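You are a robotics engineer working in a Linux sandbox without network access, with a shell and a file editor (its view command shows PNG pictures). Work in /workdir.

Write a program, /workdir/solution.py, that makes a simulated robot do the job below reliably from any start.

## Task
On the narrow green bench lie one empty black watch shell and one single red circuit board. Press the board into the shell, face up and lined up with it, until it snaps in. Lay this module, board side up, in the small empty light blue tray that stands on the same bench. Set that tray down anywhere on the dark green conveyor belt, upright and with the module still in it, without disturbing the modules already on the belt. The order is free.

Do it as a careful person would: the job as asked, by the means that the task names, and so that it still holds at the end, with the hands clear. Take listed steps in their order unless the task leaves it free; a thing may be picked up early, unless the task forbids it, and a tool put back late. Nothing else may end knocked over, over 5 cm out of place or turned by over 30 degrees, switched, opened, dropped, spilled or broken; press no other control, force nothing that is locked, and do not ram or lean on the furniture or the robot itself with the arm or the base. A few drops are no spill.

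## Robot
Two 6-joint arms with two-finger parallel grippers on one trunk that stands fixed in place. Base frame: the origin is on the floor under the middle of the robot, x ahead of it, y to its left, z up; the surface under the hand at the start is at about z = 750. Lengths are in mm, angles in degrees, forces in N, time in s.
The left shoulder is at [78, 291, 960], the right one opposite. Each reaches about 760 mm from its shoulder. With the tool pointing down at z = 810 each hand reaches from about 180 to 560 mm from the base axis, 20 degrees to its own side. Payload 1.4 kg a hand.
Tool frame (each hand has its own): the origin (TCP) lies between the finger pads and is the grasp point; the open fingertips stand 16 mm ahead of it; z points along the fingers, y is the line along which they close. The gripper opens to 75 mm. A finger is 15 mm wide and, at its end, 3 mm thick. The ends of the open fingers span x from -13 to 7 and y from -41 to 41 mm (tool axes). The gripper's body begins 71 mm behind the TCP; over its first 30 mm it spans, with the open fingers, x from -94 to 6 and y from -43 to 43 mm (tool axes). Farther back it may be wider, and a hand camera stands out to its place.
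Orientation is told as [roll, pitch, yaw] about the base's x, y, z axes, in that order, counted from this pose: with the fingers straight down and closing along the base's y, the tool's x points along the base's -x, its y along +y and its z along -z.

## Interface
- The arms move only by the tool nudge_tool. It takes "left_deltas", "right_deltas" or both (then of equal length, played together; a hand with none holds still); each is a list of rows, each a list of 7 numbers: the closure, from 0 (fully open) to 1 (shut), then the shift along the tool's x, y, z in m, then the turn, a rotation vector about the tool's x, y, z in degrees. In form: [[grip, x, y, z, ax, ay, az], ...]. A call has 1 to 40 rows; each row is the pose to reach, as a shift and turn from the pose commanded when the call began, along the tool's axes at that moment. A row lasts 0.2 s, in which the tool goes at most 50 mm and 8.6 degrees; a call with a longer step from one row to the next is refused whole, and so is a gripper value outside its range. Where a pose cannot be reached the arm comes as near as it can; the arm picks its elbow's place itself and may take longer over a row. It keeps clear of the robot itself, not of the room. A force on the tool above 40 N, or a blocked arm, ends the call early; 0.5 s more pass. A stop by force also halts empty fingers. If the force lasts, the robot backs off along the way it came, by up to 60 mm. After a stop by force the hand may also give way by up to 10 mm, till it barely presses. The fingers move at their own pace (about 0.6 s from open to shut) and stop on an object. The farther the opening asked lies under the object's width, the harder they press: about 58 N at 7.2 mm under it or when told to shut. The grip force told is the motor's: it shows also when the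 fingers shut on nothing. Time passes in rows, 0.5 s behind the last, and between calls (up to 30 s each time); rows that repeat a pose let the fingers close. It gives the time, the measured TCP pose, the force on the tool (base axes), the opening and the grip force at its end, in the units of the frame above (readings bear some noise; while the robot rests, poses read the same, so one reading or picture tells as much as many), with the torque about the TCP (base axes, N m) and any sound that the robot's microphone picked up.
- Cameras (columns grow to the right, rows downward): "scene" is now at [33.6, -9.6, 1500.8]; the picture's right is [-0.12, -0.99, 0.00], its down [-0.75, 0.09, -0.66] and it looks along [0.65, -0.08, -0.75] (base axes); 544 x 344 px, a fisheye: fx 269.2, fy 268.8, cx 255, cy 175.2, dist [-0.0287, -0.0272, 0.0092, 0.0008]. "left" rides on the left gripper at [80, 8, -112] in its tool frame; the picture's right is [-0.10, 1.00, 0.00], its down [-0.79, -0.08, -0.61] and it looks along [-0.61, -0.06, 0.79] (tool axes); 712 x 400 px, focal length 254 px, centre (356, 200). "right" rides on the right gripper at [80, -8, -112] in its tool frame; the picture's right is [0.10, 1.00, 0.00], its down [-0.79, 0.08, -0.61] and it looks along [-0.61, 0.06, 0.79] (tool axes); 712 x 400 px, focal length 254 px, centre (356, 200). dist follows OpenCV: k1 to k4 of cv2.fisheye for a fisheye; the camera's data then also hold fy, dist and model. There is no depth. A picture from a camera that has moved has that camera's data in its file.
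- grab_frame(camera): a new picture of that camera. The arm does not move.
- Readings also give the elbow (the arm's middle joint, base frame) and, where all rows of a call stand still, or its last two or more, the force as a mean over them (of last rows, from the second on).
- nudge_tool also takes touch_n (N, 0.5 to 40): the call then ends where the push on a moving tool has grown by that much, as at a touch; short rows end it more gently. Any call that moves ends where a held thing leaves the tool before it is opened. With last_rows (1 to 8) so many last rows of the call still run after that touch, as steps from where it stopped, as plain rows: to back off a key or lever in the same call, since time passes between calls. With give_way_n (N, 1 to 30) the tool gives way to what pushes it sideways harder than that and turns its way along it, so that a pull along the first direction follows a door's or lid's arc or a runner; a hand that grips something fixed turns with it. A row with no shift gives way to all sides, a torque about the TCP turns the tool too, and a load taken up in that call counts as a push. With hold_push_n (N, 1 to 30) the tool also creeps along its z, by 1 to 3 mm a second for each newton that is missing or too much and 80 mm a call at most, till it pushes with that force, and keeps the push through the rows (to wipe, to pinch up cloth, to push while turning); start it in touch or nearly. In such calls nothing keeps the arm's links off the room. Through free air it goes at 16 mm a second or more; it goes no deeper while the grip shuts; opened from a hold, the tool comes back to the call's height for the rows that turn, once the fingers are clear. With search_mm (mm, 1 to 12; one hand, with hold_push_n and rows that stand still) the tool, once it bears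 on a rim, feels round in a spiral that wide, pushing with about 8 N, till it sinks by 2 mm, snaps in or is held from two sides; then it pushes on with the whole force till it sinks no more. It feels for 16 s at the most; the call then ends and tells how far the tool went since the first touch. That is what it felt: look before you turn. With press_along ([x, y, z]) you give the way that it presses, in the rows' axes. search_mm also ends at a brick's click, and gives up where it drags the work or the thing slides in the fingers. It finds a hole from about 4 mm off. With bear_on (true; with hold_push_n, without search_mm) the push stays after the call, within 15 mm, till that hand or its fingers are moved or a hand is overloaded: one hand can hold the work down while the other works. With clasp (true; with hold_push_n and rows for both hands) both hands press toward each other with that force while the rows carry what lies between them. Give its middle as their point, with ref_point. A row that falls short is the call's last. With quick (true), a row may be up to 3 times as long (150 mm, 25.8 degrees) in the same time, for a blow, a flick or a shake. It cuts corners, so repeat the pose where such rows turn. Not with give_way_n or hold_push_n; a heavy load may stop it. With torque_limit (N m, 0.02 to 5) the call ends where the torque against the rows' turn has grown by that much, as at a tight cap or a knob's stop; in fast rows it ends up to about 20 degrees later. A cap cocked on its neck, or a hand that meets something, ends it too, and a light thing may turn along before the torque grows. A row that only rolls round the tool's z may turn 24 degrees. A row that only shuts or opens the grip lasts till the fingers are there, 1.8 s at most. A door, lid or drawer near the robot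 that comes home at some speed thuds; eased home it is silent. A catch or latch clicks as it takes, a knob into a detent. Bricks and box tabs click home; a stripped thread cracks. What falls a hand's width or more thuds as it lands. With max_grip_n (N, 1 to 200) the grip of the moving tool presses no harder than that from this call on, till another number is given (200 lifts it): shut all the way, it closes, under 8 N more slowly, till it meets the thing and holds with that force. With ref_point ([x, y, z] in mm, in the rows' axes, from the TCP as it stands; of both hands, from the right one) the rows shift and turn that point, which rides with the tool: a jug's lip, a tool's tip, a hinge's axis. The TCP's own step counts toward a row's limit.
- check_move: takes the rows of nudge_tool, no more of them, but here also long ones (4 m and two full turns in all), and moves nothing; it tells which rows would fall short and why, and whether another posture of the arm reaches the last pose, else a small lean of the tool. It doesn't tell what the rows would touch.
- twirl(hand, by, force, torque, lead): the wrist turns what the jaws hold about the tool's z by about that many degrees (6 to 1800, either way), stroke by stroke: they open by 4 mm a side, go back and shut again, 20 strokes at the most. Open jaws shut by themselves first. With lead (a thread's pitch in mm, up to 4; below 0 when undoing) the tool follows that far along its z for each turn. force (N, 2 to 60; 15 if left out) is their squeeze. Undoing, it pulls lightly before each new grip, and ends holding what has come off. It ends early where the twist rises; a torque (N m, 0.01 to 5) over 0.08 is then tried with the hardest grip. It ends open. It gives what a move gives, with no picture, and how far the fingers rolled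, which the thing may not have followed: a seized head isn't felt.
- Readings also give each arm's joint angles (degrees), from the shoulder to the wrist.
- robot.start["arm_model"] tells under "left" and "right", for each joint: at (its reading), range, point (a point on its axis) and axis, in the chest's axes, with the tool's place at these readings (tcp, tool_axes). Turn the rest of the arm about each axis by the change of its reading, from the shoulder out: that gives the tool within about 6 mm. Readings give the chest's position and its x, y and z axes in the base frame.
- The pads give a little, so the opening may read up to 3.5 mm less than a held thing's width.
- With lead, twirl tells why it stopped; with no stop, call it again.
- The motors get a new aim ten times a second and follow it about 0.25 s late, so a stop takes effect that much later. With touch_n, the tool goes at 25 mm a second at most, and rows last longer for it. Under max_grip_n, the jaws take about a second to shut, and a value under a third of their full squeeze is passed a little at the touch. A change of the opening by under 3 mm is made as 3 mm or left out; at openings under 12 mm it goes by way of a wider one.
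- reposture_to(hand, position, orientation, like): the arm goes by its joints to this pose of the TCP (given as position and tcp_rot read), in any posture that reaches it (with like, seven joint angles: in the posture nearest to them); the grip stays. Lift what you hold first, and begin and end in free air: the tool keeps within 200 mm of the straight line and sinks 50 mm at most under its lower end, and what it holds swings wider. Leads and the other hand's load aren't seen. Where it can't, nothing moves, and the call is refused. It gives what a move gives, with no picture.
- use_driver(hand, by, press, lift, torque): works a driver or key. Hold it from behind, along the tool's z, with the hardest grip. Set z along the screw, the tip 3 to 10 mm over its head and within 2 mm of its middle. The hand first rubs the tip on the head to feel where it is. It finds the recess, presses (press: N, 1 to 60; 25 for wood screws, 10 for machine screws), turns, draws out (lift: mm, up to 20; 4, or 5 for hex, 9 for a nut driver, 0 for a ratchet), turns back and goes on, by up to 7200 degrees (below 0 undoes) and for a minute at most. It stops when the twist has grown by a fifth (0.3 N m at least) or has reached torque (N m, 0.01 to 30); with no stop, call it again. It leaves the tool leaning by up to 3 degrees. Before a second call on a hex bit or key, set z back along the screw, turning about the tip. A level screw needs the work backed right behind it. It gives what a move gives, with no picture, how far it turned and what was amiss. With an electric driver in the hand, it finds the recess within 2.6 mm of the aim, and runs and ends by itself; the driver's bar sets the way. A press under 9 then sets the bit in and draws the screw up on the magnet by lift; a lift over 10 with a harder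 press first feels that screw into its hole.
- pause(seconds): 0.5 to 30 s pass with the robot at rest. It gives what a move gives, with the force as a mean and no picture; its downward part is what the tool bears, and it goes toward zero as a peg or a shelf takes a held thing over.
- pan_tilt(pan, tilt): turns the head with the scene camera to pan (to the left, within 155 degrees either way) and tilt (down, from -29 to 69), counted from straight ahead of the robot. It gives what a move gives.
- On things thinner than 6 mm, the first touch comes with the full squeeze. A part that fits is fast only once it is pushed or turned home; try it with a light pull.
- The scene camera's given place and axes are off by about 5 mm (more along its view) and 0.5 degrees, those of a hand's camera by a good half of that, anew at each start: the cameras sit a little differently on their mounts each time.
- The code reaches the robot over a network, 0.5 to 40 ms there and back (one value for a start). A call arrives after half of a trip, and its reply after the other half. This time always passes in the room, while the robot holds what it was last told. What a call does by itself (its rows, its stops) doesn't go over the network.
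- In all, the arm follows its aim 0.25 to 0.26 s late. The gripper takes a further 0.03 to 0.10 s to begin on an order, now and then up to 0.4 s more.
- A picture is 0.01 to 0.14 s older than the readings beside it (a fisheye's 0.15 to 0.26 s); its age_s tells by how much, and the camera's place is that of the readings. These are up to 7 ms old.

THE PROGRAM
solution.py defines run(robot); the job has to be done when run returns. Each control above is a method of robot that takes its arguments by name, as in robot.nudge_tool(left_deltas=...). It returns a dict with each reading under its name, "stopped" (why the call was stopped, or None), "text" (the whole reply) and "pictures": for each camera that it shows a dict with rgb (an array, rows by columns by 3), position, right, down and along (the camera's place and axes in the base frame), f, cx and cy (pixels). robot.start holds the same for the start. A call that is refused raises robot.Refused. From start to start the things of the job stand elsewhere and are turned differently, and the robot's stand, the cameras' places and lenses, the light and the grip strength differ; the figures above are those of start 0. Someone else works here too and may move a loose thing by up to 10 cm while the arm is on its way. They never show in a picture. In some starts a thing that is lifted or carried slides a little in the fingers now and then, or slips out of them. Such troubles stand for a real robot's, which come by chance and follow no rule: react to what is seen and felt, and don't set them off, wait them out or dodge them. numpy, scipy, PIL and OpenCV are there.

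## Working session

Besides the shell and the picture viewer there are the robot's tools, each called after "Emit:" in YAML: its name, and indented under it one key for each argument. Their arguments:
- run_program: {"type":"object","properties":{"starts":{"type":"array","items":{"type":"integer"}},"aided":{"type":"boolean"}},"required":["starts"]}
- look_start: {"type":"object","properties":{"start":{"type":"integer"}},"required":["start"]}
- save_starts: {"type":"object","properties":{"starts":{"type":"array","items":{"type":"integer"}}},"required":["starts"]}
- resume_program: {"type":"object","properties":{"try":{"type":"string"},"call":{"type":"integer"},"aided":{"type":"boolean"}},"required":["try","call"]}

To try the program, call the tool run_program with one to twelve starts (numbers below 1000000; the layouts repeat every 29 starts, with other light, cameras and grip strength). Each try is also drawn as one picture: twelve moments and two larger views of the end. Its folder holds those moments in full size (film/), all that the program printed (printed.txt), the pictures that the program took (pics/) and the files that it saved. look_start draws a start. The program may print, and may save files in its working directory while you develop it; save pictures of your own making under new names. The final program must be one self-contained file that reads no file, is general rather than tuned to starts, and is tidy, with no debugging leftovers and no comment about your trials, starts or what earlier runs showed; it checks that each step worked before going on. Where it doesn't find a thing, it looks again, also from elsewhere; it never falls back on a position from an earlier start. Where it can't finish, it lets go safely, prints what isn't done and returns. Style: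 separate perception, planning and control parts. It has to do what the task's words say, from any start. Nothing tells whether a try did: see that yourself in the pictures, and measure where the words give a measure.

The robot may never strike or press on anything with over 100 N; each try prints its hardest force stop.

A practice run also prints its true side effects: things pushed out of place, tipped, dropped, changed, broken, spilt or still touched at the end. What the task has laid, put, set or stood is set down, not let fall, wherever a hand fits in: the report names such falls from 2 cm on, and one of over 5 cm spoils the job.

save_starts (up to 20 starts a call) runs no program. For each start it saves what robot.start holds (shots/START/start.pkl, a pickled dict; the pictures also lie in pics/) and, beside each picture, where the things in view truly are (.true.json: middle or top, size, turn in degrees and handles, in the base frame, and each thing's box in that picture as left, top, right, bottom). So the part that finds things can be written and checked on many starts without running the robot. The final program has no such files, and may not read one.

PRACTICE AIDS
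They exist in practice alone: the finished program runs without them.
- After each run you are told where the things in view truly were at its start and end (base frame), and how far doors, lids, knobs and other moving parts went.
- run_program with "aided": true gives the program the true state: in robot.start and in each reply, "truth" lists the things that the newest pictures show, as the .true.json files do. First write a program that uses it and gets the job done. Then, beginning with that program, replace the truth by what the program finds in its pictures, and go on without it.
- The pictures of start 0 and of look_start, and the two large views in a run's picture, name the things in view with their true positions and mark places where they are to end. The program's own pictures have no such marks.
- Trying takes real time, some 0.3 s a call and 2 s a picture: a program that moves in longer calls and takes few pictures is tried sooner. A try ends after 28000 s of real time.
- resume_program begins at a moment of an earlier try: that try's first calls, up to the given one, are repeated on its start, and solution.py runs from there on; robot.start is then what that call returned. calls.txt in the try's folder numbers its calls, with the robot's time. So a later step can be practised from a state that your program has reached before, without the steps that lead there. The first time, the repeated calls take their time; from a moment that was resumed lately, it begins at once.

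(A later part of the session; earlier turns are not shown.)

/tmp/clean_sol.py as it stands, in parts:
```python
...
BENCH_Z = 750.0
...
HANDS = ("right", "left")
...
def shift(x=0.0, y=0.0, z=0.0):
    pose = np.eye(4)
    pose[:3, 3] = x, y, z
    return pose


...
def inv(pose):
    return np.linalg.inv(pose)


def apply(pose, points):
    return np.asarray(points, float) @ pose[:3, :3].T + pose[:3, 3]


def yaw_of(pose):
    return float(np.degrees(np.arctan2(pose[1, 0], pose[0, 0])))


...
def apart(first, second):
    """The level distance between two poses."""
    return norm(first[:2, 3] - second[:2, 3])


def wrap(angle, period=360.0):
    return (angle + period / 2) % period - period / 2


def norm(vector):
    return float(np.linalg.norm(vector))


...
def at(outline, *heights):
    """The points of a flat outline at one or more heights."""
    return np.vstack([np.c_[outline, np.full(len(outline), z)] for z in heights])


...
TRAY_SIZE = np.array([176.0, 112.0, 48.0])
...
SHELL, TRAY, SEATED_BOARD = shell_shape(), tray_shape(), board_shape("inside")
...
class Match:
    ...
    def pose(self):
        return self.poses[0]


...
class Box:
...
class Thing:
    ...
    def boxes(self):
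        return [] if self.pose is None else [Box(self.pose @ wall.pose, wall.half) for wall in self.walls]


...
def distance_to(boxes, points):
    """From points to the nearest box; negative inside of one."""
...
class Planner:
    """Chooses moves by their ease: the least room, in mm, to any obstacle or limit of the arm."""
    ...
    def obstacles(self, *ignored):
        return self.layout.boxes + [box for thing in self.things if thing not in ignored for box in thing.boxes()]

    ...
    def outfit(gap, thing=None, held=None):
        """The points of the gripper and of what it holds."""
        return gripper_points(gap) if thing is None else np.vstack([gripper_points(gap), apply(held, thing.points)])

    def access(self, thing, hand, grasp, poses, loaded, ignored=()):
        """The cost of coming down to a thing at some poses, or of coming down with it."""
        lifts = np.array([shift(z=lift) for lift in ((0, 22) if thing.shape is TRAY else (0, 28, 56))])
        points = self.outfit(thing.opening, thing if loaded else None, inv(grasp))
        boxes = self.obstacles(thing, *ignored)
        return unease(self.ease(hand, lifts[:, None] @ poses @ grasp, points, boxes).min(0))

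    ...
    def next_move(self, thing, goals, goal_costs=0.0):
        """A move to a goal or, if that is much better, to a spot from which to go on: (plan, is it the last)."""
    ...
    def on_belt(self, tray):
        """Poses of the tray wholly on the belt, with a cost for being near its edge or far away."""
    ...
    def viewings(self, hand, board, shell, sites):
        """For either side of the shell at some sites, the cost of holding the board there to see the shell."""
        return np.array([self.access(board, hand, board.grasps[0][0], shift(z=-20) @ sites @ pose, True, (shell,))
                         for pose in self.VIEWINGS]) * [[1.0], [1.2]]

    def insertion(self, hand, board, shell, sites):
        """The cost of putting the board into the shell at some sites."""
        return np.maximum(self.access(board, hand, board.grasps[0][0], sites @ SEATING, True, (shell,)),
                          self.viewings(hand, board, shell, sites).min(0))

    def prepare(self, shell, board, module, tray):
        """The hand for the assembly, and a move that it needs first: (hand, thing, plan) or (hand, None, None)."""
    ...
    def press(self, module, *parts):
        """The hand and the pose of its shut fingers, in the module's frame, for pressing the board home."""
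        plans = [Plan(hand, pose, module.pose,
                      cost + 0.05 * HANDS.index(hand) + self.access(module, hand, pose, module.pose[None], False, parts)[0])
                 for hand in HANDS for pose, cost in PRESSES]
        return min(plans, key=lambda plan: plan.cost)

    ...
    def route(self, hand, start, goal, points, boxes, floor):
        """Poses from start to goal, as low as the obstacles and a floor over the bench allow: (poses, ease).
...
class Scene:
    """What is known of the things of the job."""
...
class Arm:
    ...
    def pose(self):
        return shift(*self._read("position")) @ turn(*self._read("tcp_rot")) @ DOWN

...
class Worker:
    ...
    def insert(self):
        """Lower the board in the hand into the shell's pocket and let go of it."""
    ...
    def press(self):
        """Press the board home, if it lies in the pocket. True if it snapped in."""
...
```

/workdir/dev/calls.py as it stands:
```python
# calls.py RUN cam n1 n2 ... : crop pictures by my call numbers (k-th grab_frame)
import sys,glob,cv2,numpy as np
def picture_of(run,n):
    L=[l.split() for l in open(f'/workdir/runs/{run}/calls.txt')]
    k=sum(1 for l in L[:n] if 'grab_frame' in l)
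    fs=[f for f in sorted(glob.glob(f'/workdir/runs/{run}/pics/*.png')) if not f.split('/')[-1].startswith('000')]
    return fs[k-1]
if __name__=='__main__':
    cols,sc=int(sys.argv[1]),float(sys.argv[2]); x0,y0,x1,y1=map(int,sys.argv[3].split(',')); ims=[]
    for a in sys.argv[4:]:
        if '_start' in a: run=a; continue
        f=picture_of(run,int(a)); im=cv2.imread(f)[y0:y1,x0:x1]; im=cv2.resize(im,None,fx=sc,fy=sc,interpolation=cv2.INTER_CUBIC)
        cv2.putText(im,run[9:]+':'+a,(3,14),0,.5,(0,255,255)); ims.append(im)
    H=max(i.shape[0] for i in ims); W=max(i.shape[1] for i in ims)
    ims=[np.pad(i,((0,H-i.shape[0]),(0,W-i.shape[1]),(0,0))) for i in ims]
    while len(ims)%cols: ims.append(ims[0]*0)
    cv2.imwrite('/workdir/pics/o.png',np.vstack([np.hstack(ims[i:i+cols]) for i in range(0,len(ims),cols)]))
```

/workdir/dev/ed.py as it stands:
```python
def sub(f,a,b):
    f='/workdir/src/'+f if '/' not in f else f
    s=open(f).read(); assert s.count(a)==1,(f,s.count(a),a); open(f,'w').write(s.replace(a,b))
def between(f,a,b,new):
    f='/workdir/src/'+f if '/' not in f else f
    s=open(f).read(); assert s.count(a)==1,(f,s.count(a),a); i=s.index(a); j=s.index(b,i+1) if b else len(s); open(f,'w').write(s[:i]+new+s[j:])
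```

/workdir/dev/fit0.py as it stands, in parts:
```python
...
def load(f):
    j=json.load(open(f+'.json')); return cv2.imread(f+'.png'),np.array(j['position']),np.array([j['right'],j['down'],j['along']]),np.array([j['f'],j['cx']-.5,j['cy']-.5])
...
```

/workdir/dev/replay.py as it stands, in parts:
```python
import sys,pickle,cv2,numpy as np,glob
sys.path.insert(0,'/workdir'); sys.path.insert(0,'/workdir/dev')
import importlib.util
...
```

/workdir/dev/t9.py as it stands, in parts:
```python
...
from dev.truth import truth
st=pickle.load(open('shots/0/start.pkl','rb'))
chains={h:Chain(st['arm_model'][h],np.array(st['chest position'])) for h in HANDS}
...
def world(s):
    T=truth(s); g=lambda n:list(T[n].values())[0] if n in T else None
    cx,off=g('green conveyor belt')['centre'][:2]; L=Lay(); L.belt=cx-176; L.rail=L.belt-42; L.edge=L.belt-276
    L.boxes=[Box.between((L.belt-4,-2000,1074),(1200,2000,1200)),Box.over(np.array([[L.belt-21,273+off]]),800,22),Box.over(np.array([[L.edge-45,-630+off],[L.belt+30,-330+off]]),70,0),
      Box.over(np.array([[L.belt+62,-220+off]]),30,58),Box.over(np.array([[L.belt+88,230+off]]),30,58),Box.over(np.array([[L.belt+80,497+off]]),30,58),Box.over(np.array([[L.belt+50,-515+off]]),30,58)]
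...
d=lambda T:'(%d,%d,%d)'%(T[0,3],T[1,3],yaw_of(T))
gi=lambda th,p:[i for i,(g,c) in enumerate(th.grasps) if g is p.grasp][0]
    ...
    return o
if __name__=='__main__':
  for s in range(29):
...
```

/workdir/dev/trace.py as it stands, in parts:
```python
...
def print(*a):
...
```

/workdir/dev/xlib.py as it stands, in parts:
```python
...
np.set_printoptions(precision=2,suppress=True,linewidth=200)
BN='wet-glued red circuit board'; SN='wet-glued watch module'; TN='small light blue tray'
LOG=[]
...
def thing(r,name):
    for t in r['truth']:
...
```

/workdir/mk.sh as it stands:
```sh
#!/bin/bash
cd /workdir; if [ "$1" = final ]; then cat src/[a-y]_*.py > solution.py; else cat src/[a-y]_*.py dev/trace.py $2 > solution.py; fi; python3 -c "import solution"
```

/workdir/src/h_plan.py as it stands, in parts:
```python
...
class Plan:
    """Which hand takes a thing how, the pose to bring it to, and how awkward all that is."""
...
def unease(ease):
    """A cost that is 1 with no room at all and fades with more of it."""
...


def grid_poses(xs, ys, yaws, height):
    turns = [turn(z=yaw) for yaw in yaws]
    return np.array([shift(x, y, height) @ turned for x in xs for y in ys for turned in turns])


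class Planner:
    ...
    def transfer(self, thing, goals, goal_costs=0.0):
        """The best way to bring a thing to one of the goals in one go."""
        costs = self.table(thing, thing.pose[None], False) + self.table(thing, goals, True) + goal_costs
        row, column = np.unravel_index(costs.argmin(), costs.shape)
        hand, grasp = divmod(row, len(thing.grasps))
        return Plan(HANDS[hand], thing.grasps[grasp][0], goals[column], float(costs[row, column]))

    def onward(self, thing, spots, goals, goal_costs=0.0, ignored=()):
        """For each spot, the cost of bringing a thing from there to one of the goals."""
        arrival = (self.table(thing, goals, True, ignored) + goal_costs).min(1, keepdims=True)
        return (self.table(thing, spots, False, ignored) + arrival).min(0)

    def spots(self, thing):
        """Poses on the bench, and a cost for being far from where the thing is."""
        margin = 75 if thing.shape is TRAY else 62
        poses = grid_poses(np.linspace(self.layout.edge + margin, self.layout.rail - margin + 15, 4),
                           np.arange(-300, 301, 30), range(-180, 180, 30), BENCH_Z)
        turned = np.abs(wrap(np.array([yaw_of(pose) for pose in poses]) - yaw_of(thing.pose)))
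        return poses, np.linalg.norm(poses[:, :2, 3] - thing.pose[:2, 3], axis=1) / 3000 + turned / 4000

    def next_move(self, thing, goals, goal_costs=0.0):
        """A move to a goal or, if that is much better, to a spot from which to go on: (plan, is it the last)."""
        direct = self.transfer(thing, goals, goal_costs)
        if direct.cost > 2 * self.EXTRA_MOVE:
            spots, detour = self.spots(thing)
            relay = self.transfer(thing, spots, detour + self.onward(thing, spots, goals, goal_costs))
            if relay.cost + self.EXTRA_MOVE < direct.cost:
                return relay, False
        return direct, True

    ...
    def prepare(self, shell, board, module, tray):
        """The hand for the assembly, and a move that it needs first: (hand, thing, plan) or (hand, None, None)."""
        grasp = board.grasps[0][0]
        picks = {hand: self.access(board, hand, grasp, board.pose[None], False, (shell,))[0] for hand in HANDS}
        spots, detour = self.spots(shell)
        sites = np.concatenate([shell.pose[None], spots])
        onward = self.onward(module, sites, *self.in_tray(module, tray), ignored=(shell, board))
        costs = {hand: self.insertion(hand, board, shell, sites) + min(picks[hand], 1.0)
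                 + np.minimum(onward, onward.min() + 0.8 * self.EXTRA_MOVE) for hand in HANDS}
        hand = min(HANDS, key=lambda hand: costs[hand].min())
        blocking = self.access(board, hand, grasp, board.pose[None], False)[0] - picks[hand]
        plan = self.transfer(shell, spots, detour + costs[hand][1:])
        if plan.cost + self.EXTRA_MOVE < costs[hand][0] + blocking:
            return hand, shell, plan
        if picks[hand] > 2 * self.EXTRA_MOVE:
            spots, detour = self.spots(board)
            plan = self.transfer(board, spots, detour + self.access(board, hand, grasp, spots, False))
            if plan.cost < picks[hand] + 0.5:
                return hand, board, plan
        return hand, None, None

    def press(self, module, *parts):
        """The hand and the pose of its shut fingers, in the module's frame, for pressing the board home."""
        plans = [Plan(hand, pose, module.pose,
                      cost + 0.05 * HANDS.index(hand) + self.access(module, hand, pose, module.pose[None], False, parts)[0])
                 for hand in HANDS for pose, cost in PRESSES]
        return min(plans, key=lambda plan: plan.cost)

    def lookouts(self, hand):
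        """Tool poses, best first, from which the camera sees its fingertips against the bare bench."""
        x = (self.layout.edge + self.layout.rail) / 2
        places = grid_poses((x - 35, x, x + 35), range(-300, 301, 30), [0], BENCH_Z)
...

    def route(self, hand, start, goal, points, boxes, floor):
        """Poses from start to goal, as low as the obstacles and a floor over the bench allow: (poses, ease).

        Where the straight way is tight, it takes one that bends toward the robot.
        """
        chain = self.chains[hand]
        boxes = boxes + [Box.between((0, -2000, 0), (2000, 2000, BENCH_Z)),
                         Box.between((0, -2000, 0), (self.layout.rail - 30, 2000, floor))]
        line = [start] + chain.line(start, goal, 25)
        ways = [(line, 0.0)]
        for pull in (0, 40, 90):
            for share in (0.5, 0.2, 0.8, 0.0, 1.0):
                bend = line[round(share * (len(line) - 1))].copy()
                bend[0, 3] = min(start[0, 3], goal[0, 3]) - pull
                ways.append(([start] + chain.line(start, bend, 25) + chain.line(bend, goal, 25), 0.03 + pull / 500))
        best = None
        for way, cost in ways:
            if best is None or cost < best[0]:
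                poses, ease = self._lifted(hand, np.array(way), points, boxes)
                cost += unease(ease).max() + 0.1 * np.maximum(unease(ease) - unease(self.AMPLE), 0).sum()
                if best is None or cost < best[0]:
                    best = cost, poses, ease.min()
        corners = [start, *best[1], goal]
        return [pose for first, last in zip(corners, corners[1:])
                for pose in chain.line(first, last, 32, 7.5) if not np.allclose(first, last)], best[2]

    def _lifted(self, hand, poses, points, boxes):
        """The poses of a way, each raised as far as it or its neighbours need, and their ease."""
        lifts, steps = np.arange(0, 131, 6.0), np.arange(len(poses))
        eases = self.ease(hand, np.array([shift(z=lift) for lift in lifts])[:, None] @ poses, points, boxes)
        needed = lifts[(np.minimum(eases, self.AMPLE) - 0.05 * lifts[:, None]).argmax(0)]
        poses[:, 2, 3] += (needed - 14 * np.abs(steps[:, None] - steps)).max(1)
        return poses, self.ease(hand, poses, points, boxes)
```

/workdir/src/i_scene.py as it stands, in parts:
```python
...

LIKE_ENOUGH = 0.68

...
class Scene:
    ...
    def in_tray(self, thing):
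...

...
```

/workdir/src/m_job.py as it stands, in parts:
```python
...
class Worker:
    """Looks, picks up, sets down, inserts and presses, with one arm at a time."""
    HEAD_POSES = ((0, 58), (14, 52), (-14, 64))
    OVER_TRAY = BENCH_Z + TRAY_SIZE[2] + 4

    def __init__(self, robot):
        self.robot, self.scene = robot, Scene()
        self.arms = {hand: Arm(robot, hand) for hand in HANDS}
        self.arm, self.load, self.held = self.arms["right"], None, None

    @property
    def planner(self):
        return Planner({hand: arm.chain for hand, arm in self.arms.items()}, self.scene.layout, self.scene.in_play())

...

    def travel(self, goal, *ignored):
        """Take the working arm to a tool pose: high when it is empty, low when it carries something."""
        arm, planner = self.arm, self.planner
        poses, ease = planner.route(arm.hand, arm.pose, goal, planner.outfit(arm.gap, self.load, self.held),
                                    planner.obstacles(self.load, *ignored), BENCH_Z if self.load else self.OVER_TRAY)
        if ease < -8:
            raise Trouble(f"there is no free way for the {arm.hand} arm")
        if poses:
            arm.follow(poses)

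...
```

```bash
cd /workdir; sed -i 's/^LIKE_ENOUGH = 0.68/LIKE_ENOUGH = 0.72/' src/i_scene.py; ./mk.sh; head -c 600 dev/lib.py; echo; cat dev/xlib.py | head -20; cat > dev/t23.py <<'EOF'
import sys; sys.path.insert(0,'/workdir')
from replay import *
import os,time; os.chdir('/workdir')
from dev.truth import truth
SN,BN,TN='wet-glued watch module','wet-glued red circuit board','small light blue tray'
s9=open('dev/t9.py').read(); exec(s9[s9.index('st=pickle'):s9.index('def sim')])
def sim(pl,th):
    shell,board,module,tray=th; o=''; worst=0; edge=999; ee=99; hi=0
    def rt(t,hand,grasp,goal,lift=22):
        nonlocal edge,ee,hi
        P,e=pl.route(hand,shift(z=20)@t.pose@grasp,shift(z=lift)@goal@grasp,pl.outfit(t.width,t,inv(grasp)),pl.obstacles(t),750)
        P=np.array(P)@inv(grasp)@t.walls[0].pose if t is not tray else np.array(P)@inv(grasp)
        edge=min(edge,P[:,0,3].min()-pl.layout.edge); ee=min(ee,e); 
        if t is tray: hi=max(hi,P[:,2,3].max()-750)
        return e
    for k in range(4):
        hand,t,p=pl.prepare(*th)
        if t is None: break
        o+=f' {t.name[0]}{d(t.pose)}>{p.hand[0]}{d(p.goal)} {p.cost:.2f} e{rt(t,p.hand,p.grasp,p.goal):.0f};'; t.pose=p.goal; worst=max(worst,p.cost)
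    else: o+=' LOOP'; worst=9
    a,b=pl.insertion(hand,board,shell,shell.pose[None])[0],pl.access(board,hand,board.grasps[0][0],board.pose[None],False)[0]
    V=Planner.VIEWINGS[pl.viewings(hand,board,shell,shell.pose[None]).argmin()]
    o+=f' ins {hand[0]} {a:.2f} pick {b:.2f} e{rt(board,hand,board.grasps[0][0],shell.pose@V,0):.0f}'
    module.pose=shell.pose; shell.pose=board.pose=None
    c=pl.press(module).cost; o+=f' press {c:.2f};'; worst=max(worst,a,b,c)
    for t,goals in ((module,lambda:pl.in_tray(module,tray)),(tray,lambda:pl.on_belt(tray))):
        for k in range(3):
            p,last=pl.next_move(t,*goals()); o+=f' {t.name[0]}>{p.hand[0]}{gi(t,p)}{d(p.goal)} {p.cost:.2f} e{rt(t,p.hand,p.grasp,p.goal,58 if last and t is module else 22):.0f}'; t.pose=p.goal; worst=max(worst,p.cost)
            if last: break
        else: o+=' LOOP'; worst=9
        module.pose=None
    return worst,edge,ee,hi,o
def displace(pl,th,rng,which):
    t=th[which]; P0=t.pose
    for _ in range(200):
        a=rng.uniform(0,6.283); r=rng.uniform(60,100); t.pose=shift(r*np.cos(a),r*np.sin(a))@P0
        pts=apply(t.pose,t.points); low=pts[pts[:,2]<751]
        m=14 if which!=3 else -10
        if low[:,0].min()<pl.layout.edge+m or low[:,0].max()>pl.layout.rail-m: continue
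        others=[b for x in (th[0],th[1]) if x is not t for b in x.boxes()]+pl.layout.boxes[1:3]
        if which!=3: others+=[Box(th[3].pose,TRAY_SIZE/2*[1,1,2])]
        inner=apply(t.pose,at(np.array(list(product(np.linspace(-80,80,9),np.linspace(-50,50,5)))),2)) if which==3 else pts
        if distance_to(others,np.vstack([low+[0,0,2],inner])).min()>15: return True
    t.pose=P0; return False
if __name__=='__main__':
  k=int(sys.argv[1]); rng=np.random.default_rng(k)
  for rep in range(int(sys.argv[2])):
   for s in range(29):
    for which in ([None] if k==0 else [(0,1,3)[(s+rep+k)%3]]):
      pl,th=world(s)
      if which is not None and not displace(pl,th,rng,which): continue
      head=f'{s} mv{which} s{d(th[0].pose)} b{d(th[1].pose)} t{d(th[3].pose)} edge{pl.layout.edge:.0f}'
      w,edge,ee,hi,o=sim(pl,th); print(f'{w:.2f} {edge:.0f} {ee:.0f} {hi:.0f} |',head,'|',o,flush=True)
EOF
cd dev; export OMP_NUM_THREADS=1; (timeout 560 python3 t23.py 0 1 > /tmp/p0.txt; timeout 400 python3 t23.py 2 2 > /tmp/p2.txt) & sleep 2; timeout 560 python3 t23.py 1 3 > /tmp/p1.txt; wait; cut -d'|' -f1 /tmp/p0.txt | tr '\n' ';'; wc -l /tmp/p?.txt
```

```text
import sys,glob,pickle,time
sys.path.insert(0,'/workdir')
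for f in sorted(glob.glob('/workdir/src/[a-y]_*.py')): exec(compile(open(f).read(),f,'exec'))
np.set_printoptions(precision=2,suppress=True,linewidth=200)
def rpose(r,h): return shift(*r[h+'_position'])@turn(*r[h+'_tcp_rot'])@DOWN
def desc(T): return f'{T[:3,3]} tilt {T[:2,2]*57.3} yaw {yaw_of(T):.1f}'
def render(photo,bodies,poses,sc=4):
    f=ShapeFit(photo,bodies); f._compare(poses,0)
    (x,y),(h,w)=f.corner,f.size
    im=photo.rgb[y:y+h,x:x+w].astype(float); mod=np.zeros((h,w,3)); mod[f.used]=f.basis@f.colours
    err=np.where(f.us
import pickle
np.set_printoptions(precision=2,suppress=True,linewidth=200)
BN='wet-glued red circuit board'; SN='wet-glued watch module'; TN='small light blue tray'
LOG=[]
def dump(): pickle.dump(LOG,open('log.pkl','wb'))
def thing(r,name):
    for t in r['truth']:
        if t['name']==name and 'centre' in t: return t
class Spy:
    def __init__(s,robot): s.robot=robot; s.start=s.last=robot.start; s.seen={}; s.note(s.start); s.n=0; s.tag=''
    def note(s,r):
        for t in r.get('truth',[]):
            if 'centre' in t: s.seen[t['name']]=t
    def __getattr__(s,name):
        def f(**kw):
            r=getattr(s.robot,name)(**kw); s.n+=1
            if name=='grab_frame':
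                s.note(r); LOG.append((s.tag,s.n,dict(r),{k:v for k,v in s.last.items() if k!='pictures'}))
            else:
                if name!='check_move': s.last=r
0.37 45 15 66 ;0.55 23 7 46 ;0.38 60 6 54 ;0.54 92 13 26 ;0.24 89 14 30 ;0.51 62 12 34 ;0.28 104 10 59 ;0.33 78 15 49 ;0.25 60 11 42 ;0.35 62 10 48 ;0.25 22 11 26 ;0.32 92 11 25 ;0.47 86 11 32 ;0.34 68 7 42 ;0.78 62 7 42 ;0.37 69 6 43 ;0.46 47 4 54 ;0.21 44 12 39 ;0.26 65 13 64 ;0.38 47 10 59 ;0.31 62 15 59 ;0.39 20 10 26 ;0.28 30 13 54 ;0.79 77 7 47 ;0.23 62 11 36 ;0.39 73 9 30 ;0.26 111 11 48 ;0.40 133 12 50 ;0.25 104 10 59 ;   29 /tmp/p0.txt
   87 /tmp/p1.txt
   58 /tmp/p2.txt
  174 total
```

```bash
cd /workdir; cat /tmp/p1.txt /tmp/p2.txt | sort -rn | head -14 | cut -c1-300; echo; cat /tmp/p[012].txt | sort -n -k2 | head -8 | cut -c1-300; echo;  cat /tmp/p[012].txt | sort -n -k3 | head -6 | cut -c1-300; cat /tmp/p[012].txt | awk '{print $4}' | sort -n | awk '{a[NR]=$1} END{print a[int(NR/4)],a[int(NR/2)],a[int(NR*.75)],a[int(NR*.9)],a[NR]}'
```

```text
1.77 23 4 47 | 23 mv0 s(448,0,174) b(420,-140,89) t(341,37,83) edge263 |  s(448,0,174)>l(325,-120,-59) 1.77 e4; ins r 0.00 pick 0.43 e20 press 0.01; m>r0(343,14,83) 0.16 e12 t>l5(660,60,50) 0.38 e7
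1.59 19 7 30 | 2 mv3 s(314,-89,-4) b(419,-140,89) t(435,16,-100) edge264 |  s(314,-89,-4)>r(326,90,59) 1.59 e20; b(419,-140,89)>r(326,30,-119) 0.46 e12; ins l 0.02 pick 0.01 e20 press 0.08; m>l1(438,3,80) 0.28 e15 t>l11(661,60,-130) 0.40 e7
1.55 62 9 26 | 10 mv3 s(329,-41,40) b(419,-140,89) t(404,26,154) edge264 |  s(329,-41,40)>l(326,-120,29) 1.55 e13; s(326,-120,29)>r(326,-150,0) 0.91 e20; b(419,-140,89)>r(409,-240,89) 0.34 e12; ins r 0.00 pick 0.00 e20 press 0.00; m>r0(373,35,-26) 0.25 e9 t>r5(632,-30,100) 0.24 e11
1.53 19 7 30 | 2 mv3 s(314,-89,-4) b(419,-140,89) t(422,14,-100) edge264 |  s(314,-89,-4)>l(326,210,59) 1.53 e11; b(419,-140,89)>r(326,90,-119) 0.48 e12; ins l 0.00 pick 0.01 e20 press 0.05; m>l0(422,46,-100) 0.17 e12 t>l11(661,60,-130) 0.40 e7
1.39 22 6 30 | 25 mv1 s(324,-103,-73) b(416,-50,89) t(386,74,-154) edge264 |  s(324,-103,-73)>l(326,240,59) 1.39 e15; b(416,-50,89)>l(367,300,89) 0.74 e6; ins l 0.00 pick 0.00 e20 press 0.05; m>l0(369,59,25) 0.16 e20 t>l9(632,60,-100) 0.16 e14
1.39 22 6 30 | 25 mv1 s(324,-103,-73) b(389,-79,89) t(386,74,-154) edge264 |  s(324,-103,-73)>l(326,240,59) 1.39 e15; b(389,-79,89)>l(326,-90,29) 0.92 e6; ins l 0.00 pick 0.05 e18 press 0.05; m>l0(369,59,25) 0.16 e20 t>l9(632,60,-100) 0.16 e14
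0.81 62 7 42 | 14 mv1 s(478,-65,-13) b(360,-92,89) t(371,214,69) edge263 |  s(478,-65,-13)>r(325,0,0) 0.81 e7; ins r 0.03 pick 0.01 e20 press 0.01; m>l0(373,236,-111) 0.17 e20 t>l3(631,60,80) 0.19 e11
0.78 62 7 48 | 14 mv3 s(478,-65,-13) b(418,-140,89) t(365,274,69) edge263 |  s(478,-65,-13)>r(325,-60,29) 0.78 e7; ins r 0.01 pick 0.01 e20 press 0.00; m>l0(362,252,69) 0.17 e19 t>l3(631,60,80) 0.20 e11
0.78 62 7 48 | 14 mv3 s(478,-65,-13) b(418,-140,89) t(347,309,69) edge263 |  s(478,-65,-13)>r(325,-60,29) 0.78 e7; ins r 0.01 pick 0.01 e20 press 0.00; m>l0(350,331,-111) 0.17 e20 t>l3(631,60,80) 0.21 e11
0.78 62 7 42 | 14 mv1 s(478,-65,-13) b(442,-206,89) t(371,214,69) edge263 |  s(478,-65,-13)>r(325,-60,29) 0.78 e7; ins r 0.01 pick 0.00 e20 press 0.00; m>l0(373,236,-111) 0.17 e20 t>l3(631,60,80) 0.19 e11
0.65 60 10 48 | 9 mv0 s(455,-37,-118) b(419,-190,89) t(370,152,65) edge264 |  s(455,-37,-118)>r(326,-60,29) 0.65 e13; ins r 0.03 pick 0.00 e20 press 0.00; m>l0(374,173,-115) 0.18 e20 t>l3(624,0,80) 0.35 e10
0.60 49 5 37 | 8 mv3 s(324,-47,143) b(419,-140,89) t(402,82,-109) edge264 |  s(324,-47,143)>r(326,-150,119) 0.52 e20; ins r 0.01 pick 0.03 e20 press 0.00; m>r1(394,84,-95) 0.60 e5 t>l9(632,60,-100) 0.18 e13
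0.58 62 10 59 | 19 mv1 s(457,51,-99) b(397,-1,89) t(419,184,98) edge264 |  s(457,51,-99)>l(326,-30,29) 0.58 e16; ins r 0.03 pick 0.19 e13 press 0.01; m>l0(410,204,-82) 0.16 e20 t>l5(669,90,50) 0.22 e10
0.57 92 9 26 | 3 mv3 s(471,-196,157) b(419,-190,89) t(359,113,144) edge264 |  s(471,-196,157)>r(409,-270,89) 0.57 e21; ins r 0.00 pick 0.00 e20 press 0.00; m>r0(348,118,-51) 0.27 e9 t>r5(640,-90,100) 0.19 e13

0.37 2 6 43 | 15 mv0 s(307,0,-65) b(420,-140,89) t(415,105,162) edge263 |  ins r 0.05 pick 0.01 e19 press 0.06; m>l0(392,106,-18) 0.20 e20 t>l1(649,90,170) 0.37 e6
0.32 9 10 29 | 21 mv3 s(283,-88,-173) b(419,-190,89) t(423,49,-76) edge264 |  s(283,-88,-173)>r(326,-150,89) 0.24 e20; ins r 0.01 pick 0.00 e20 press 0.00; m>r0(413,69,-76) 0.18 e11 t>r9(669,-90,-50) 0.32 e10
1.53 19 7 30 | 2 mv3 s(314,-89,-4) b(419,-140,89) t(422,14,-100) edge264 |  s(314,-89,-4)>l(326,210,59) 1.53 e11; b(419,-140,89)>r(326,90,-119) 0.48 e12; ins l 0.00 pick 0.01 e20 press 0.05; m>l0(422,46,-100) 0.17 e12 t>l11(661,60,-130) 0.40 e7
1.59 19 7 30 | 2 mv3 s(314,-89,-4) b(419,-140,89) t(435,16,-100) edge264 |  s(314,-89,-4)>r(326,90,59) 1.59 e20; b(419,-140,89)>r(326,30,-119) 0.46 e12; ins l 0.02 pick 0.01 e20 press 0.08; m>l1(438,3,80) 0.28 e15 t>l11(661,60,-130) 0.40 e7
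0.39 20 10 26 | 21 mvNone s(283,-88,-173) b(419,-190,89) t(346,104,-76) edge264 |  s(283,-88,-173)>r(326,-90,29) 0.32 e20; ins r 0.02 pick 0.00 e20 press 0.00; m>l0(335,123,-76) 0.20 e20 t>r8(610,-90,-89) 0.39 e10
0.26 21 -11 137 | 20 mv3 s(278,-5,-144) b(369,-140,89) t(305,232,104) edge214 |  s(278,-5,-144)>l(317,30,-59) 0.26 e20; ins r 0.02 pick 0.00 e20 press 0.05; m>l0(294,251,-76) 0.18 e20 t>l11(619,30,-130) 0.18 e-11
0.38 21 9 30 | 21 mv3 s(283,-88,-173) b(419,-190,89) t(376,50,-76) edge264 |  s(283,-88,-173)>r(326,-210,89) 0.38 e20; ins r 0.00 pick 0.00 e20 press 0.00; m>r0(390,20,104) 0.26 e9 t>r9(669,-90,-50) 0.26 e10
0.40 21 6 42 | 1 mv3 s(283,-3,-101) b(419,-140,89) t(391,216,-172) edge264 |  s(283,-3,-101)>l(326,-30,29) 0.37 e20; ins r 0.03 pick 0.01 e20 press 0.01; m>l1(402,223,-172) 0.27 e16 t>l1(650,90,170) 0.40 e6

0.26 21 -11 137 | 20 mv3 s(278,-5,-144) b(369,-140,89) t(305,232,104) edge214 |  s(278,-5,-144)>l(317,30,-59) 0.26 e20; ins r 0.02 pick 0.00 e20 press 0.05; m>l0(294,251,-76) 0.18 e20 t>l11(619,30,-130) 0.18 e-11
0.29 71 4 54 | 16 mv0 s(388,-7,116) b(420,-140,89) t(409,246,63) edge263 |  ins r 0.02 pick 0.01 e20 press 0.02; m>l1(404,224,63) 0.29 e20 t>l3(631,60,80) 0.19 e4
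0.29 85 4 54 | 16 mv0 s(401,15,116) b(420,-140,89) t(409,246,63) edge263 |  ins r 0.09 pick 0.01 e20 press 0.06; m>l1(404,224,63) 0.29 e20 t>l3(631,60,80) 0.19 e4
0.46 47 4 54 | 16 mv1 s(469,-11,116) b(357,-185,89) t(409,246,63) edge263 |  s(469,-11,116)>r(325,30,-29) 0.46 e14; ins r 0.02 pick 0.00 e20 press 0.01; m>l0(413,267,-117) 0.18 e20 t>l3(631,60,80) 0.19 e4
0.46 47 4 54 | 16 mv1 s(469,-11,116) b(364,-85,89) t(409,246,63) edge263 |  s(469,-11,116)>r(325,30,-29) 0.46 e14; ins r 0.02 pick 0.00 e20 press 0.01; m>l0(413,267,-117) 0.18 e20 t>l3(631,60,80) 0.19 e4
0.46 47 4 54 | 16 mvNone s(469,-11,116) b(420,-140,89) t(409,246,63) edge263 |  s(469,-11,116)>r(325,30,-29) 0.46 e14; ins r 0.02 pick 0.01 e20 press 0.01; m>l0(413,267,-117) 0.18 e20 t>l3(631,60,80) 0.19 e4
34 47 54 59 137
```

```bash
cd /workdir; cat > /tmp/e3.py <<'EOF'
exec(open('/workdir/dev/ed.py').read())
between('h_plan.py','    def route(','        best = None','''    def route(self, hand, start, goal, gap, load=None, held=None):
        """Poses from start to goal, and their ease. Where the straight way is tight, it bends toward the robot.

        An empty hand keeps higher than the tray. A load keeps low and over the bench, in case it slips out.
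        """
        chain, points = self.chains[hand], self.outfit(gap, load, held)
        boxes = self.obstacles(load) + [Box.between((0, -2000, 0), (2000, 2000, BENCH_Z))]
        if load is None:
            boxes.append(Box.between((0, -2000, 0), (self.layout.rail - 30, 2000, BENCH_Z + TRAY_SIZE[2] + 4)))
        line = [start] + chain.line(start, goal, 25)
        ways = [(line, 0.0)]
        for pull, share in product((0, 40, 90), (0.5, 0.2, 0.8, 0.0, 1.0)):
            bend = line[round(share * (len(line) - 1))].copy()
            bend[0, 3] = min(start[0, 3], goal[0, 3]) - pull
            if load:
                bend[0, 3] += max(self.layout.edge + 35 - apply(bend @ held, load.points)[:, 0].mean(), 0)
            ways.append(([start] + chain.line(start, bend, 25) + chain.line(bend, goal, 25), 0.03 + pull / 500))
''')
sub('h_plan.py','''        needed = lifts[(np.minimum(eases, self.AMPLE) - 0.05 * lifts[:, None]).argmax(0)]
''','''        reluctance = 0.05 * lifts + 0.55 * np.maximum(lifts - 18, 0)
        needed = lifts[(np.minimum(eases, self.AMPLE) - reluctance[:, None]).argmax(0)]
''')
sub('h_plan.py','''    def press(self, module''','''    def make_room(self, tray, *things):
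        """A move that takes the tray well away from some things."""
        spots, detour = self.spots(tray)
        room = np.min([np.linalg.norm(spots[:, :2, 3] - thing.pose[:2, 3], axis=1) for thing in things], axis=0)
        return self.transfer(tray, spots, detour + unease((room - 170) / 3))

    def press(self, module''')
sub('h_plan.py','''        if plan.cost + self.EXTRA_MOVE < costs[hand][0] + blocking:
            return hand, shell, plan
        if picks[hand] > 2 * self.EXTRA_MOVE:
            spots, detour = self.spots(board)
            plan = self.transfer(board, spots, detour + self.access(board, hand, grasp, spots, False))
            if plan.cost < picks[hand] + 0.5:
                return hand, board, plan
        return hand, None, None
''','''        if plan.cost + self.EXTRA_MOVE < costs[hand][0] + blocking:
            return hand, *self._unblocked(shell, plan, tray, board)
        if picks[hand] > 2 * self.EXTRA_MOVE:
            spots, detour = self.spots(board)
            plan = self.transfer(board, spots, detour + self.access(board, hand, grasp, spots, False))
            if plan.cost < picks[hand] + 0.5:
                return hand, *self._unblocked(board, plan, tray, shell)
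        return hand, None, None

    def _unblocked(self, thing, plan, tray, other):
        """The move of a thing or, if the tray stands in its way, a move of the tray first: (thing, plan)."""
        if plan.cost > self.TOO_AWKWARD and apart(tray.pose, thing.pose) < 170:
            spots, detour = self.spots(tray)
            room = np.min([np.linalg.norm(spots[:, :2, 3] - each.pose[:2, 3], axis=1) for each in (thing, other)], 0)
            aside = self.transfer(tray, spots, detour + unease((room - 170) / 3))
            if aside.cost < plan.cost:
                return tray, aside
        return thing, plan
''')
between('h_plan.py','    def make_room(','    def press(self','')
between('m_job.py','    def travel(','        if ease < -8','''    def travel(self, goal):
        arm = self.arm
        poses, ease = self.planner.route(arm.hand, arm.pose, goal, arm.gap, self.load, self.held)
''')
sub('m_job.py','    OVER_TRAY = BENCH_Z + TRAY_SIZE[2] + 4\n','')
sub('/workdir/dev/t23.py','pl.outfit(t.width,t,inv(grasp)),pl.obstacles(t),750)','t.width,t,inv(grasp))')
sub('/workdir/dev/t23.py','if t is tray: hi=','if t is not module: hi=')
sub('/workdir/dev/t23.py','for k in range(4):','for k in range(5):')
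EOF
python3 /tmp/e3.py && ./mk.sh; cd dev;  export OMP_NUM_THREADS=1; (timeout 560 python3 t23.py 0 1 > /tmp/p0.txt; timeout 400 python3 t23.py 2 2 > /tmp/p2.txt) & sleep 2; timeout 560 python3 t23.py 1 3 > /tmp/p1.txt; wait; cut -d'|' -f1 /tmp/p0.txt | tr '\n' ';';echo; cat /tmp/p1.txt /tmp/p2.txt | sort -rn | head -7 | cut -c1-330; echo; cat /tmp/p[012].txt | sort -n -k2 | head -2 | cut -c1-300; echo;  cat /tmp/p[012].txt | sort -n -k3 | head -4 | cut -c1-300; cat /tmp/p[012].txt | awk '{print $4}' | sort -n | awk '{a[NR]=$1} END{print a[int(NR/4)],a[int(NR/2)],a[int(NR*.75)],a[int(NR*.9)],a[NR]}'
```

```text
0.37 45 15 44 ;0.55 23 7 44 ;0.38 60 7 48 ;0.54 92 13 38 ;0.24 89 13 34 ;0.51 62 12 38 ;0.28 104 10 66 ;0.33 74 11 39 ;0.25 60 11 36 ;0.35 62 10 42 ;0.25 22 11 39 ;0.32 92 11 40 ;0.47 86 11 39 ;0.34 68 7 40 ;0.78 62 7 36 ;0.37 69 9 37 ;0.46 47 4 48 ;0.21 44 12 36 ;0.26 65 13 60 ;0.38 47 10 53 ;0.31 62 15 34 ;0.39 20 10 34 ;0.28 30 13 48 ;0.79 77 7 38 ;0.23 62 11 36 ;0.39 73 9 39 ;0.26 111 11 42 ;0.40 133 12 44 ;0.25 104 10 54 ;
1.39 22 6 77 | 25 mv1 s(324,-103,-73) b(389,-79,89) t(386,74,-154) edge264 |  s(324,-103,-73)>l(326,240,59) 1.39 e7; b(389,-79,89)>l(326,-90,29) 0.92 e6; ins l 0.00 pick 0.05 e11 press 0.05; m>l0(369,59,25) 0.16 e20 t>l9(632,60,-100) 0.16 e14
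1.39 22 5 74 | 25 mv1 s(324,-103,-73) b(416,-50,89) t(386,74,-154) edge264 |  s(324,-103,-73)>l(326,240,59) 1.39 e7; b(416,-50,89)>l(367,300,89) 0.74 e5; ins l 0.00 pick 0.00 e20 press 0.05; m>l0(369,59,25) 0.16 e20 t>l9(632,60,-100) 0.16 e14
1.09 62 5 50 | 23 mv0 s(448,0,174) b(420,-140,89) t(341,37,83) edge263 |  t(341,37,83)>l(338,240,119) 0.10 e20; s(448,0,174)>l(325,30,-59) 1.09 e5; ins r 0.02 pick 0.01 e20 press 0.06; m>l0(322,255,-60) 0.18 e18 t>l9(631,60,-100) 0.30 e11
0.81 62 7 38 | 14 mv1 s(478,-65,-13) b(360,-92,89) t(371,214,69) edge263 |  s(478,-65,-13)>r(325,0,0) 0.81 e7; ins r 0.03 pick 0.01 e20 press 0.01; m>l0(373,236,-111) 0.17 e17 t>l3(631,60,80) 0.19 e12
0.78 62 7 36 | 14 mv3 s(478,-65,-13) b(418,-140,89) t(365,274,69) edge263 |  s(478,-65,-13)>r(325,-60,29) 0.78 e7; ins r 0.01 pick 0.01 e20 press 0.00; m>l0(362,252,69) 0.17 e18 t>l3(631,60,80) 0.20 e11
0.78 62 7 36 | 14 mv3 s(478,-65,-13) b(418,-140,89) t(347,309,69) edge263 |  s(478,-65,-13)>r(325,-60,29) 0.78 e7; ins r 0.01 pick 0.01 e20 press 0.00; m>l0(350,331,-111) 0.17 e17 t>l3(631,60,80) 0.21 e12
0.78 62 7 36 | 14 mv1 s(478,-65,-13) b(442,-206,89) t(371,214,69) edge263 |  s(478,-65,-13)>r(325,-60,29) 0.78 e7; ins r 0.01 pick 0.00 e20 press 0.00; m>l0(373,236,-111) 0.17 e17 t>l3(631,60,80) 0.19 e12

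0.37 2 9 37 | 15 mv0 s(307,0,-65) b(420,-140,89) t(415,105,162) edge263 |  ins r 0.05 pick 0.01 e19 press 0.06; m>l0(392,106,-18) 0.20 e17 t>l1(649,90,170) 0.37 e9
0.32 9 10 39 | 21 mv3 s(283,-88,-173) b(419,-190,89) t(423,49,-76) edge264 |  s(283,-88,-173)>r(326,-150,89) 0.24 e20; ins r 0.01 pick 0.00 e20 press 0.00; m>r0(413,69,-76) 0.18 e11 t>r9(669,-90,-50) 0.32 e10

0.26 67 -13 68 | 20 mv3 s(278,-5,-144) b(369,-140,89) t(305,232,104) edge214 |  s(278,-5,-144)>l(317,30,-59) 0.26 e20; ins r 0.02 pick 0.00 e20 press 0.05; m>l0(294,251,-76) 0.18 e17 t>l11(619,30,-130) 0.18 e-13
0.29 71 4 48 | 16 mv0 s(388,-7,116) b(420,-140,89) t(409,246,63) edge263 |  ins r 0.02 pick 0.01 e20 press 0.02; m>l1(404,224,63) 0.29 e17 t>l3(631,60,80) 0.19 e4
0.29 85 4 48 | 16 mv0 s(401,15,116) b(420,-140,89) t(409,246,63) edge263 |  ins r 0.09 pick 0.01 e20 press 0.06; m>l1(404,224,63) 0.29 e18 t>l3(631,60,80) 0.19 e4
0.46 47 4 48 | 16 mv1 s(469,-11,116) b(357,-185,89) t(409,246,63) edge263 |  s(469,-11,116)>r(325,30,-29) 0.46 e14; ins r 0.02 pick 0.00 e20 press 0.01; m>l0(413,267,-117) 0.18 e17 t>l3(631,60,80) 0.19 e4
36 39 48 54 77
```

```bash
cd /workdir; cat > /tmp/e4.py <<'EOF'
exec(open('/workdir/dev/ed.py').read())
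between('h_plan.py','        row, column = np.unravel_index(costs.argmin()','    def onward(','''        plans = [Plan(hand, grasp, goals[row.argmin()], row.min())
                 for (hand, (grasp, _)), row in zip(product(HANDS, thing.grasps), costs)]
        best, lift = None, shift(z=22)
        for plan in sorted(plans, key=lambda plan: plan.cost)[:5]:
            if best is None or plan.cost < best.cost:
                _, ease = self.route(plan.hand, lift @ thing.pose @ plan.grasp, lift @ plan.goal @ plan.grasp,
                                     thing.width, thing, inv(plan.grasp))
                plan.cost += max(unease(ease) - unease(7) - plan.cost / 2, 0)
                best = plan if best is None or plan.cost < best.cost else best
        return best

''')
between('h_plan.py','    def spots(','    def next_move(','''    def spots(self, thing):
        """Poses on the bench, and a cost for being far from where the thing is, or beyond the tray."""
        margin = 75 if thing.shape is TRAY else 62
        poses = grid_poses(np.linspace(self.layout.edge + margin, self.layout.rail - margin + 15, 4),
                           np.arange(-300, 301, 30), range(-180, 180, 30), BENCH_Z)
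        turned = np.abs(wrap(np.array([yaw_of(pose) for pose in poses]) - yaw_of(thing.pose)))
        tray_y = next(other.pose[1, 3] for other in self.things if other.shape is TRAY)
        beyond = (poses[:, 1, 3] - tray_y) * (thing.pose[1, 3] - tray_y) < 0
        return poses, distances(poses, thing.pose) / 3000 + turned / 4000 + 0.3 * beyond

''')
sub('h_plan.py','def grid_poses(','''def distances(poses, pose):
    """The level distances of many poses from one."""
    return np.linalg.norm(poses[:, :2, 3] - pose[:2, 3], axis=1)


def grid_poses(''')
sub('h_plan.py','room = np.min([np.linalg.norm(spots[:, :2, 3] - each.pose[:2, 3], axis=1) for each in (thing, other)], 0)','room = np.minimum(distances(spots, thing.pose), distances(spots, other.pose))')
EOF
python3 /tmp/e4.py && ./mk.sh; cd dev;  export OMP_NUM_THREADS=1; cp /tmp/p0.txt /tmp/p0_old.txt; time ( (timeout 560 python3 t23.py 0 1 > /tmp/p0.txt; timeout 300 python3 t23.py 2 2 > /tmp/p2.txt) & sleep 2; timeout 560 python3 t23.py 1 3 > /tmp/p1.txt; wait); wc -l /tmp/p[012].txt; diff /tmp/p0_old.txt /tmp/p0.txt | grep '^>' | cut -c1-300; echo; cat /tmp/p1.txt /tmp/p2.txt | sort -rn | head -4 | cut -c1-330; echo;  cat /tmp/p[012].txt | sort -n -k3 | head -3 | cut -c1-300; cat /tmp/p[012].txt | awk '{print $4}' | sort -n | awk '{a[NR]=$1} END{print a[int(NR/4)],a[int(NR/2)],a[int(NR*.75)],a[int(NR*.9)],a[NR]}'
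```

```text
   29 /tmp/p0.txt
   87 /tmp/p1.txt
   58 /tmp/p2.txt
  174 total
> 0.46 47 4 48 | 16 mvNone s(469,-11,116) b(420,-140,89) t(409,246,63) edge263 |  s(469,-11,116)>r(325,30,-29) 0.46 e14; ins r 0.02 pick 0.01 e20 press 0.01; m>l0(413,267,-117) 0.18 e17 t>l3(631,60,80) 0.30 e4

1.69 22 6 77 | 25 mv1 s(324,-103,-73) b(389,-79,89) t(386,74,-154) edge264 |  s(324,-103,-73)>l(326,240,59) 1.69 e7; b(389,-79,89)>l(326,-90,29) 0.92 e6; ins l 0.00 pick 0.05 e11 press 0.05; m>l0(369,59,25) 0.16 e20 t>l9(632,60,-100) 0.16 e14
1.63 31 8 34 | 25 mv1 s(324,-103,-73) b(416,-50,89) t(386,74,-154) edge264 |  s(324,-103,-73)>r(326,-150,-180) 1.63 e20; b(416,-50,89)>l(367,-60,-150) 0.75 e8; ins l 0.24 pick 0.04 e10 press 0.05; m>l0(369,59,25) 0.33 e13 t>l9(632,60,-100) 0.16 e14
1.09 62 5 50 | 23 mv0 s(448,0,174) b(420,-140,89) t(341,37,83) edge263 |  t(341,37,83)>l(338,240,119) 0.10 e20; s(448,0,174)>l(325,30,-59) 1.09 e5; ins r 0.02 pick 0.01 e20 press 0.06; m>l0(322,255,-60) 0.18 e18 t>l9(631,60,-100) 0.30 e11
0.81 62 7 38 | 14 mv1 s(478,-65,-13) b(360,-92,89) t(371,214,69) edge263 |  s(478,-65,-13)>r(325,0,0) 0.81 e7; ins r 0.03 pick 0.01 e20 press 0.01; m>l0(373,236,-111) 0.17 e17 t>l3(631,60,80) 0.19 e12

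0.30 71 4 48 | 16 mv0 s(388,-7,116) b(420,-140,89) t(409,246,63) edge263 |  ins r 0.02 pick 0.01 e20 press 0.02; m>l1(404,224,63) 0.29 e17 t>l3(631,60,80) 0.30 e4
0.30 85 4 48 | 16 mv0 s(401,15,116) b(420,-140,89) t(409,246,63) edge263 |  ins r 0.09 pick 0.01 e20 press 0.06; m>l1(404,224,63) 0.29 e18 t>l3(631,60,80) 0.30 e4
0.46 47 4 48 | 16 mv1 s(469,-11,116) b(357,-185,89) t(409,246,63) edge263 |  s(469,-11,116)>r(325,30,-29) 0.46 e14; ins r 0.02 pick 0.00 e20 press 0.01; m>l0(413,267,-117) 0.18 e17 t>l3(631,60,80) 0.30 e4
36 39 48 53 77
real	6m6.763s
user	11m35.651s
sys	0m17.321s
```

```bash
cd /workdir
./mk.sh
```

```text
(no output)
```

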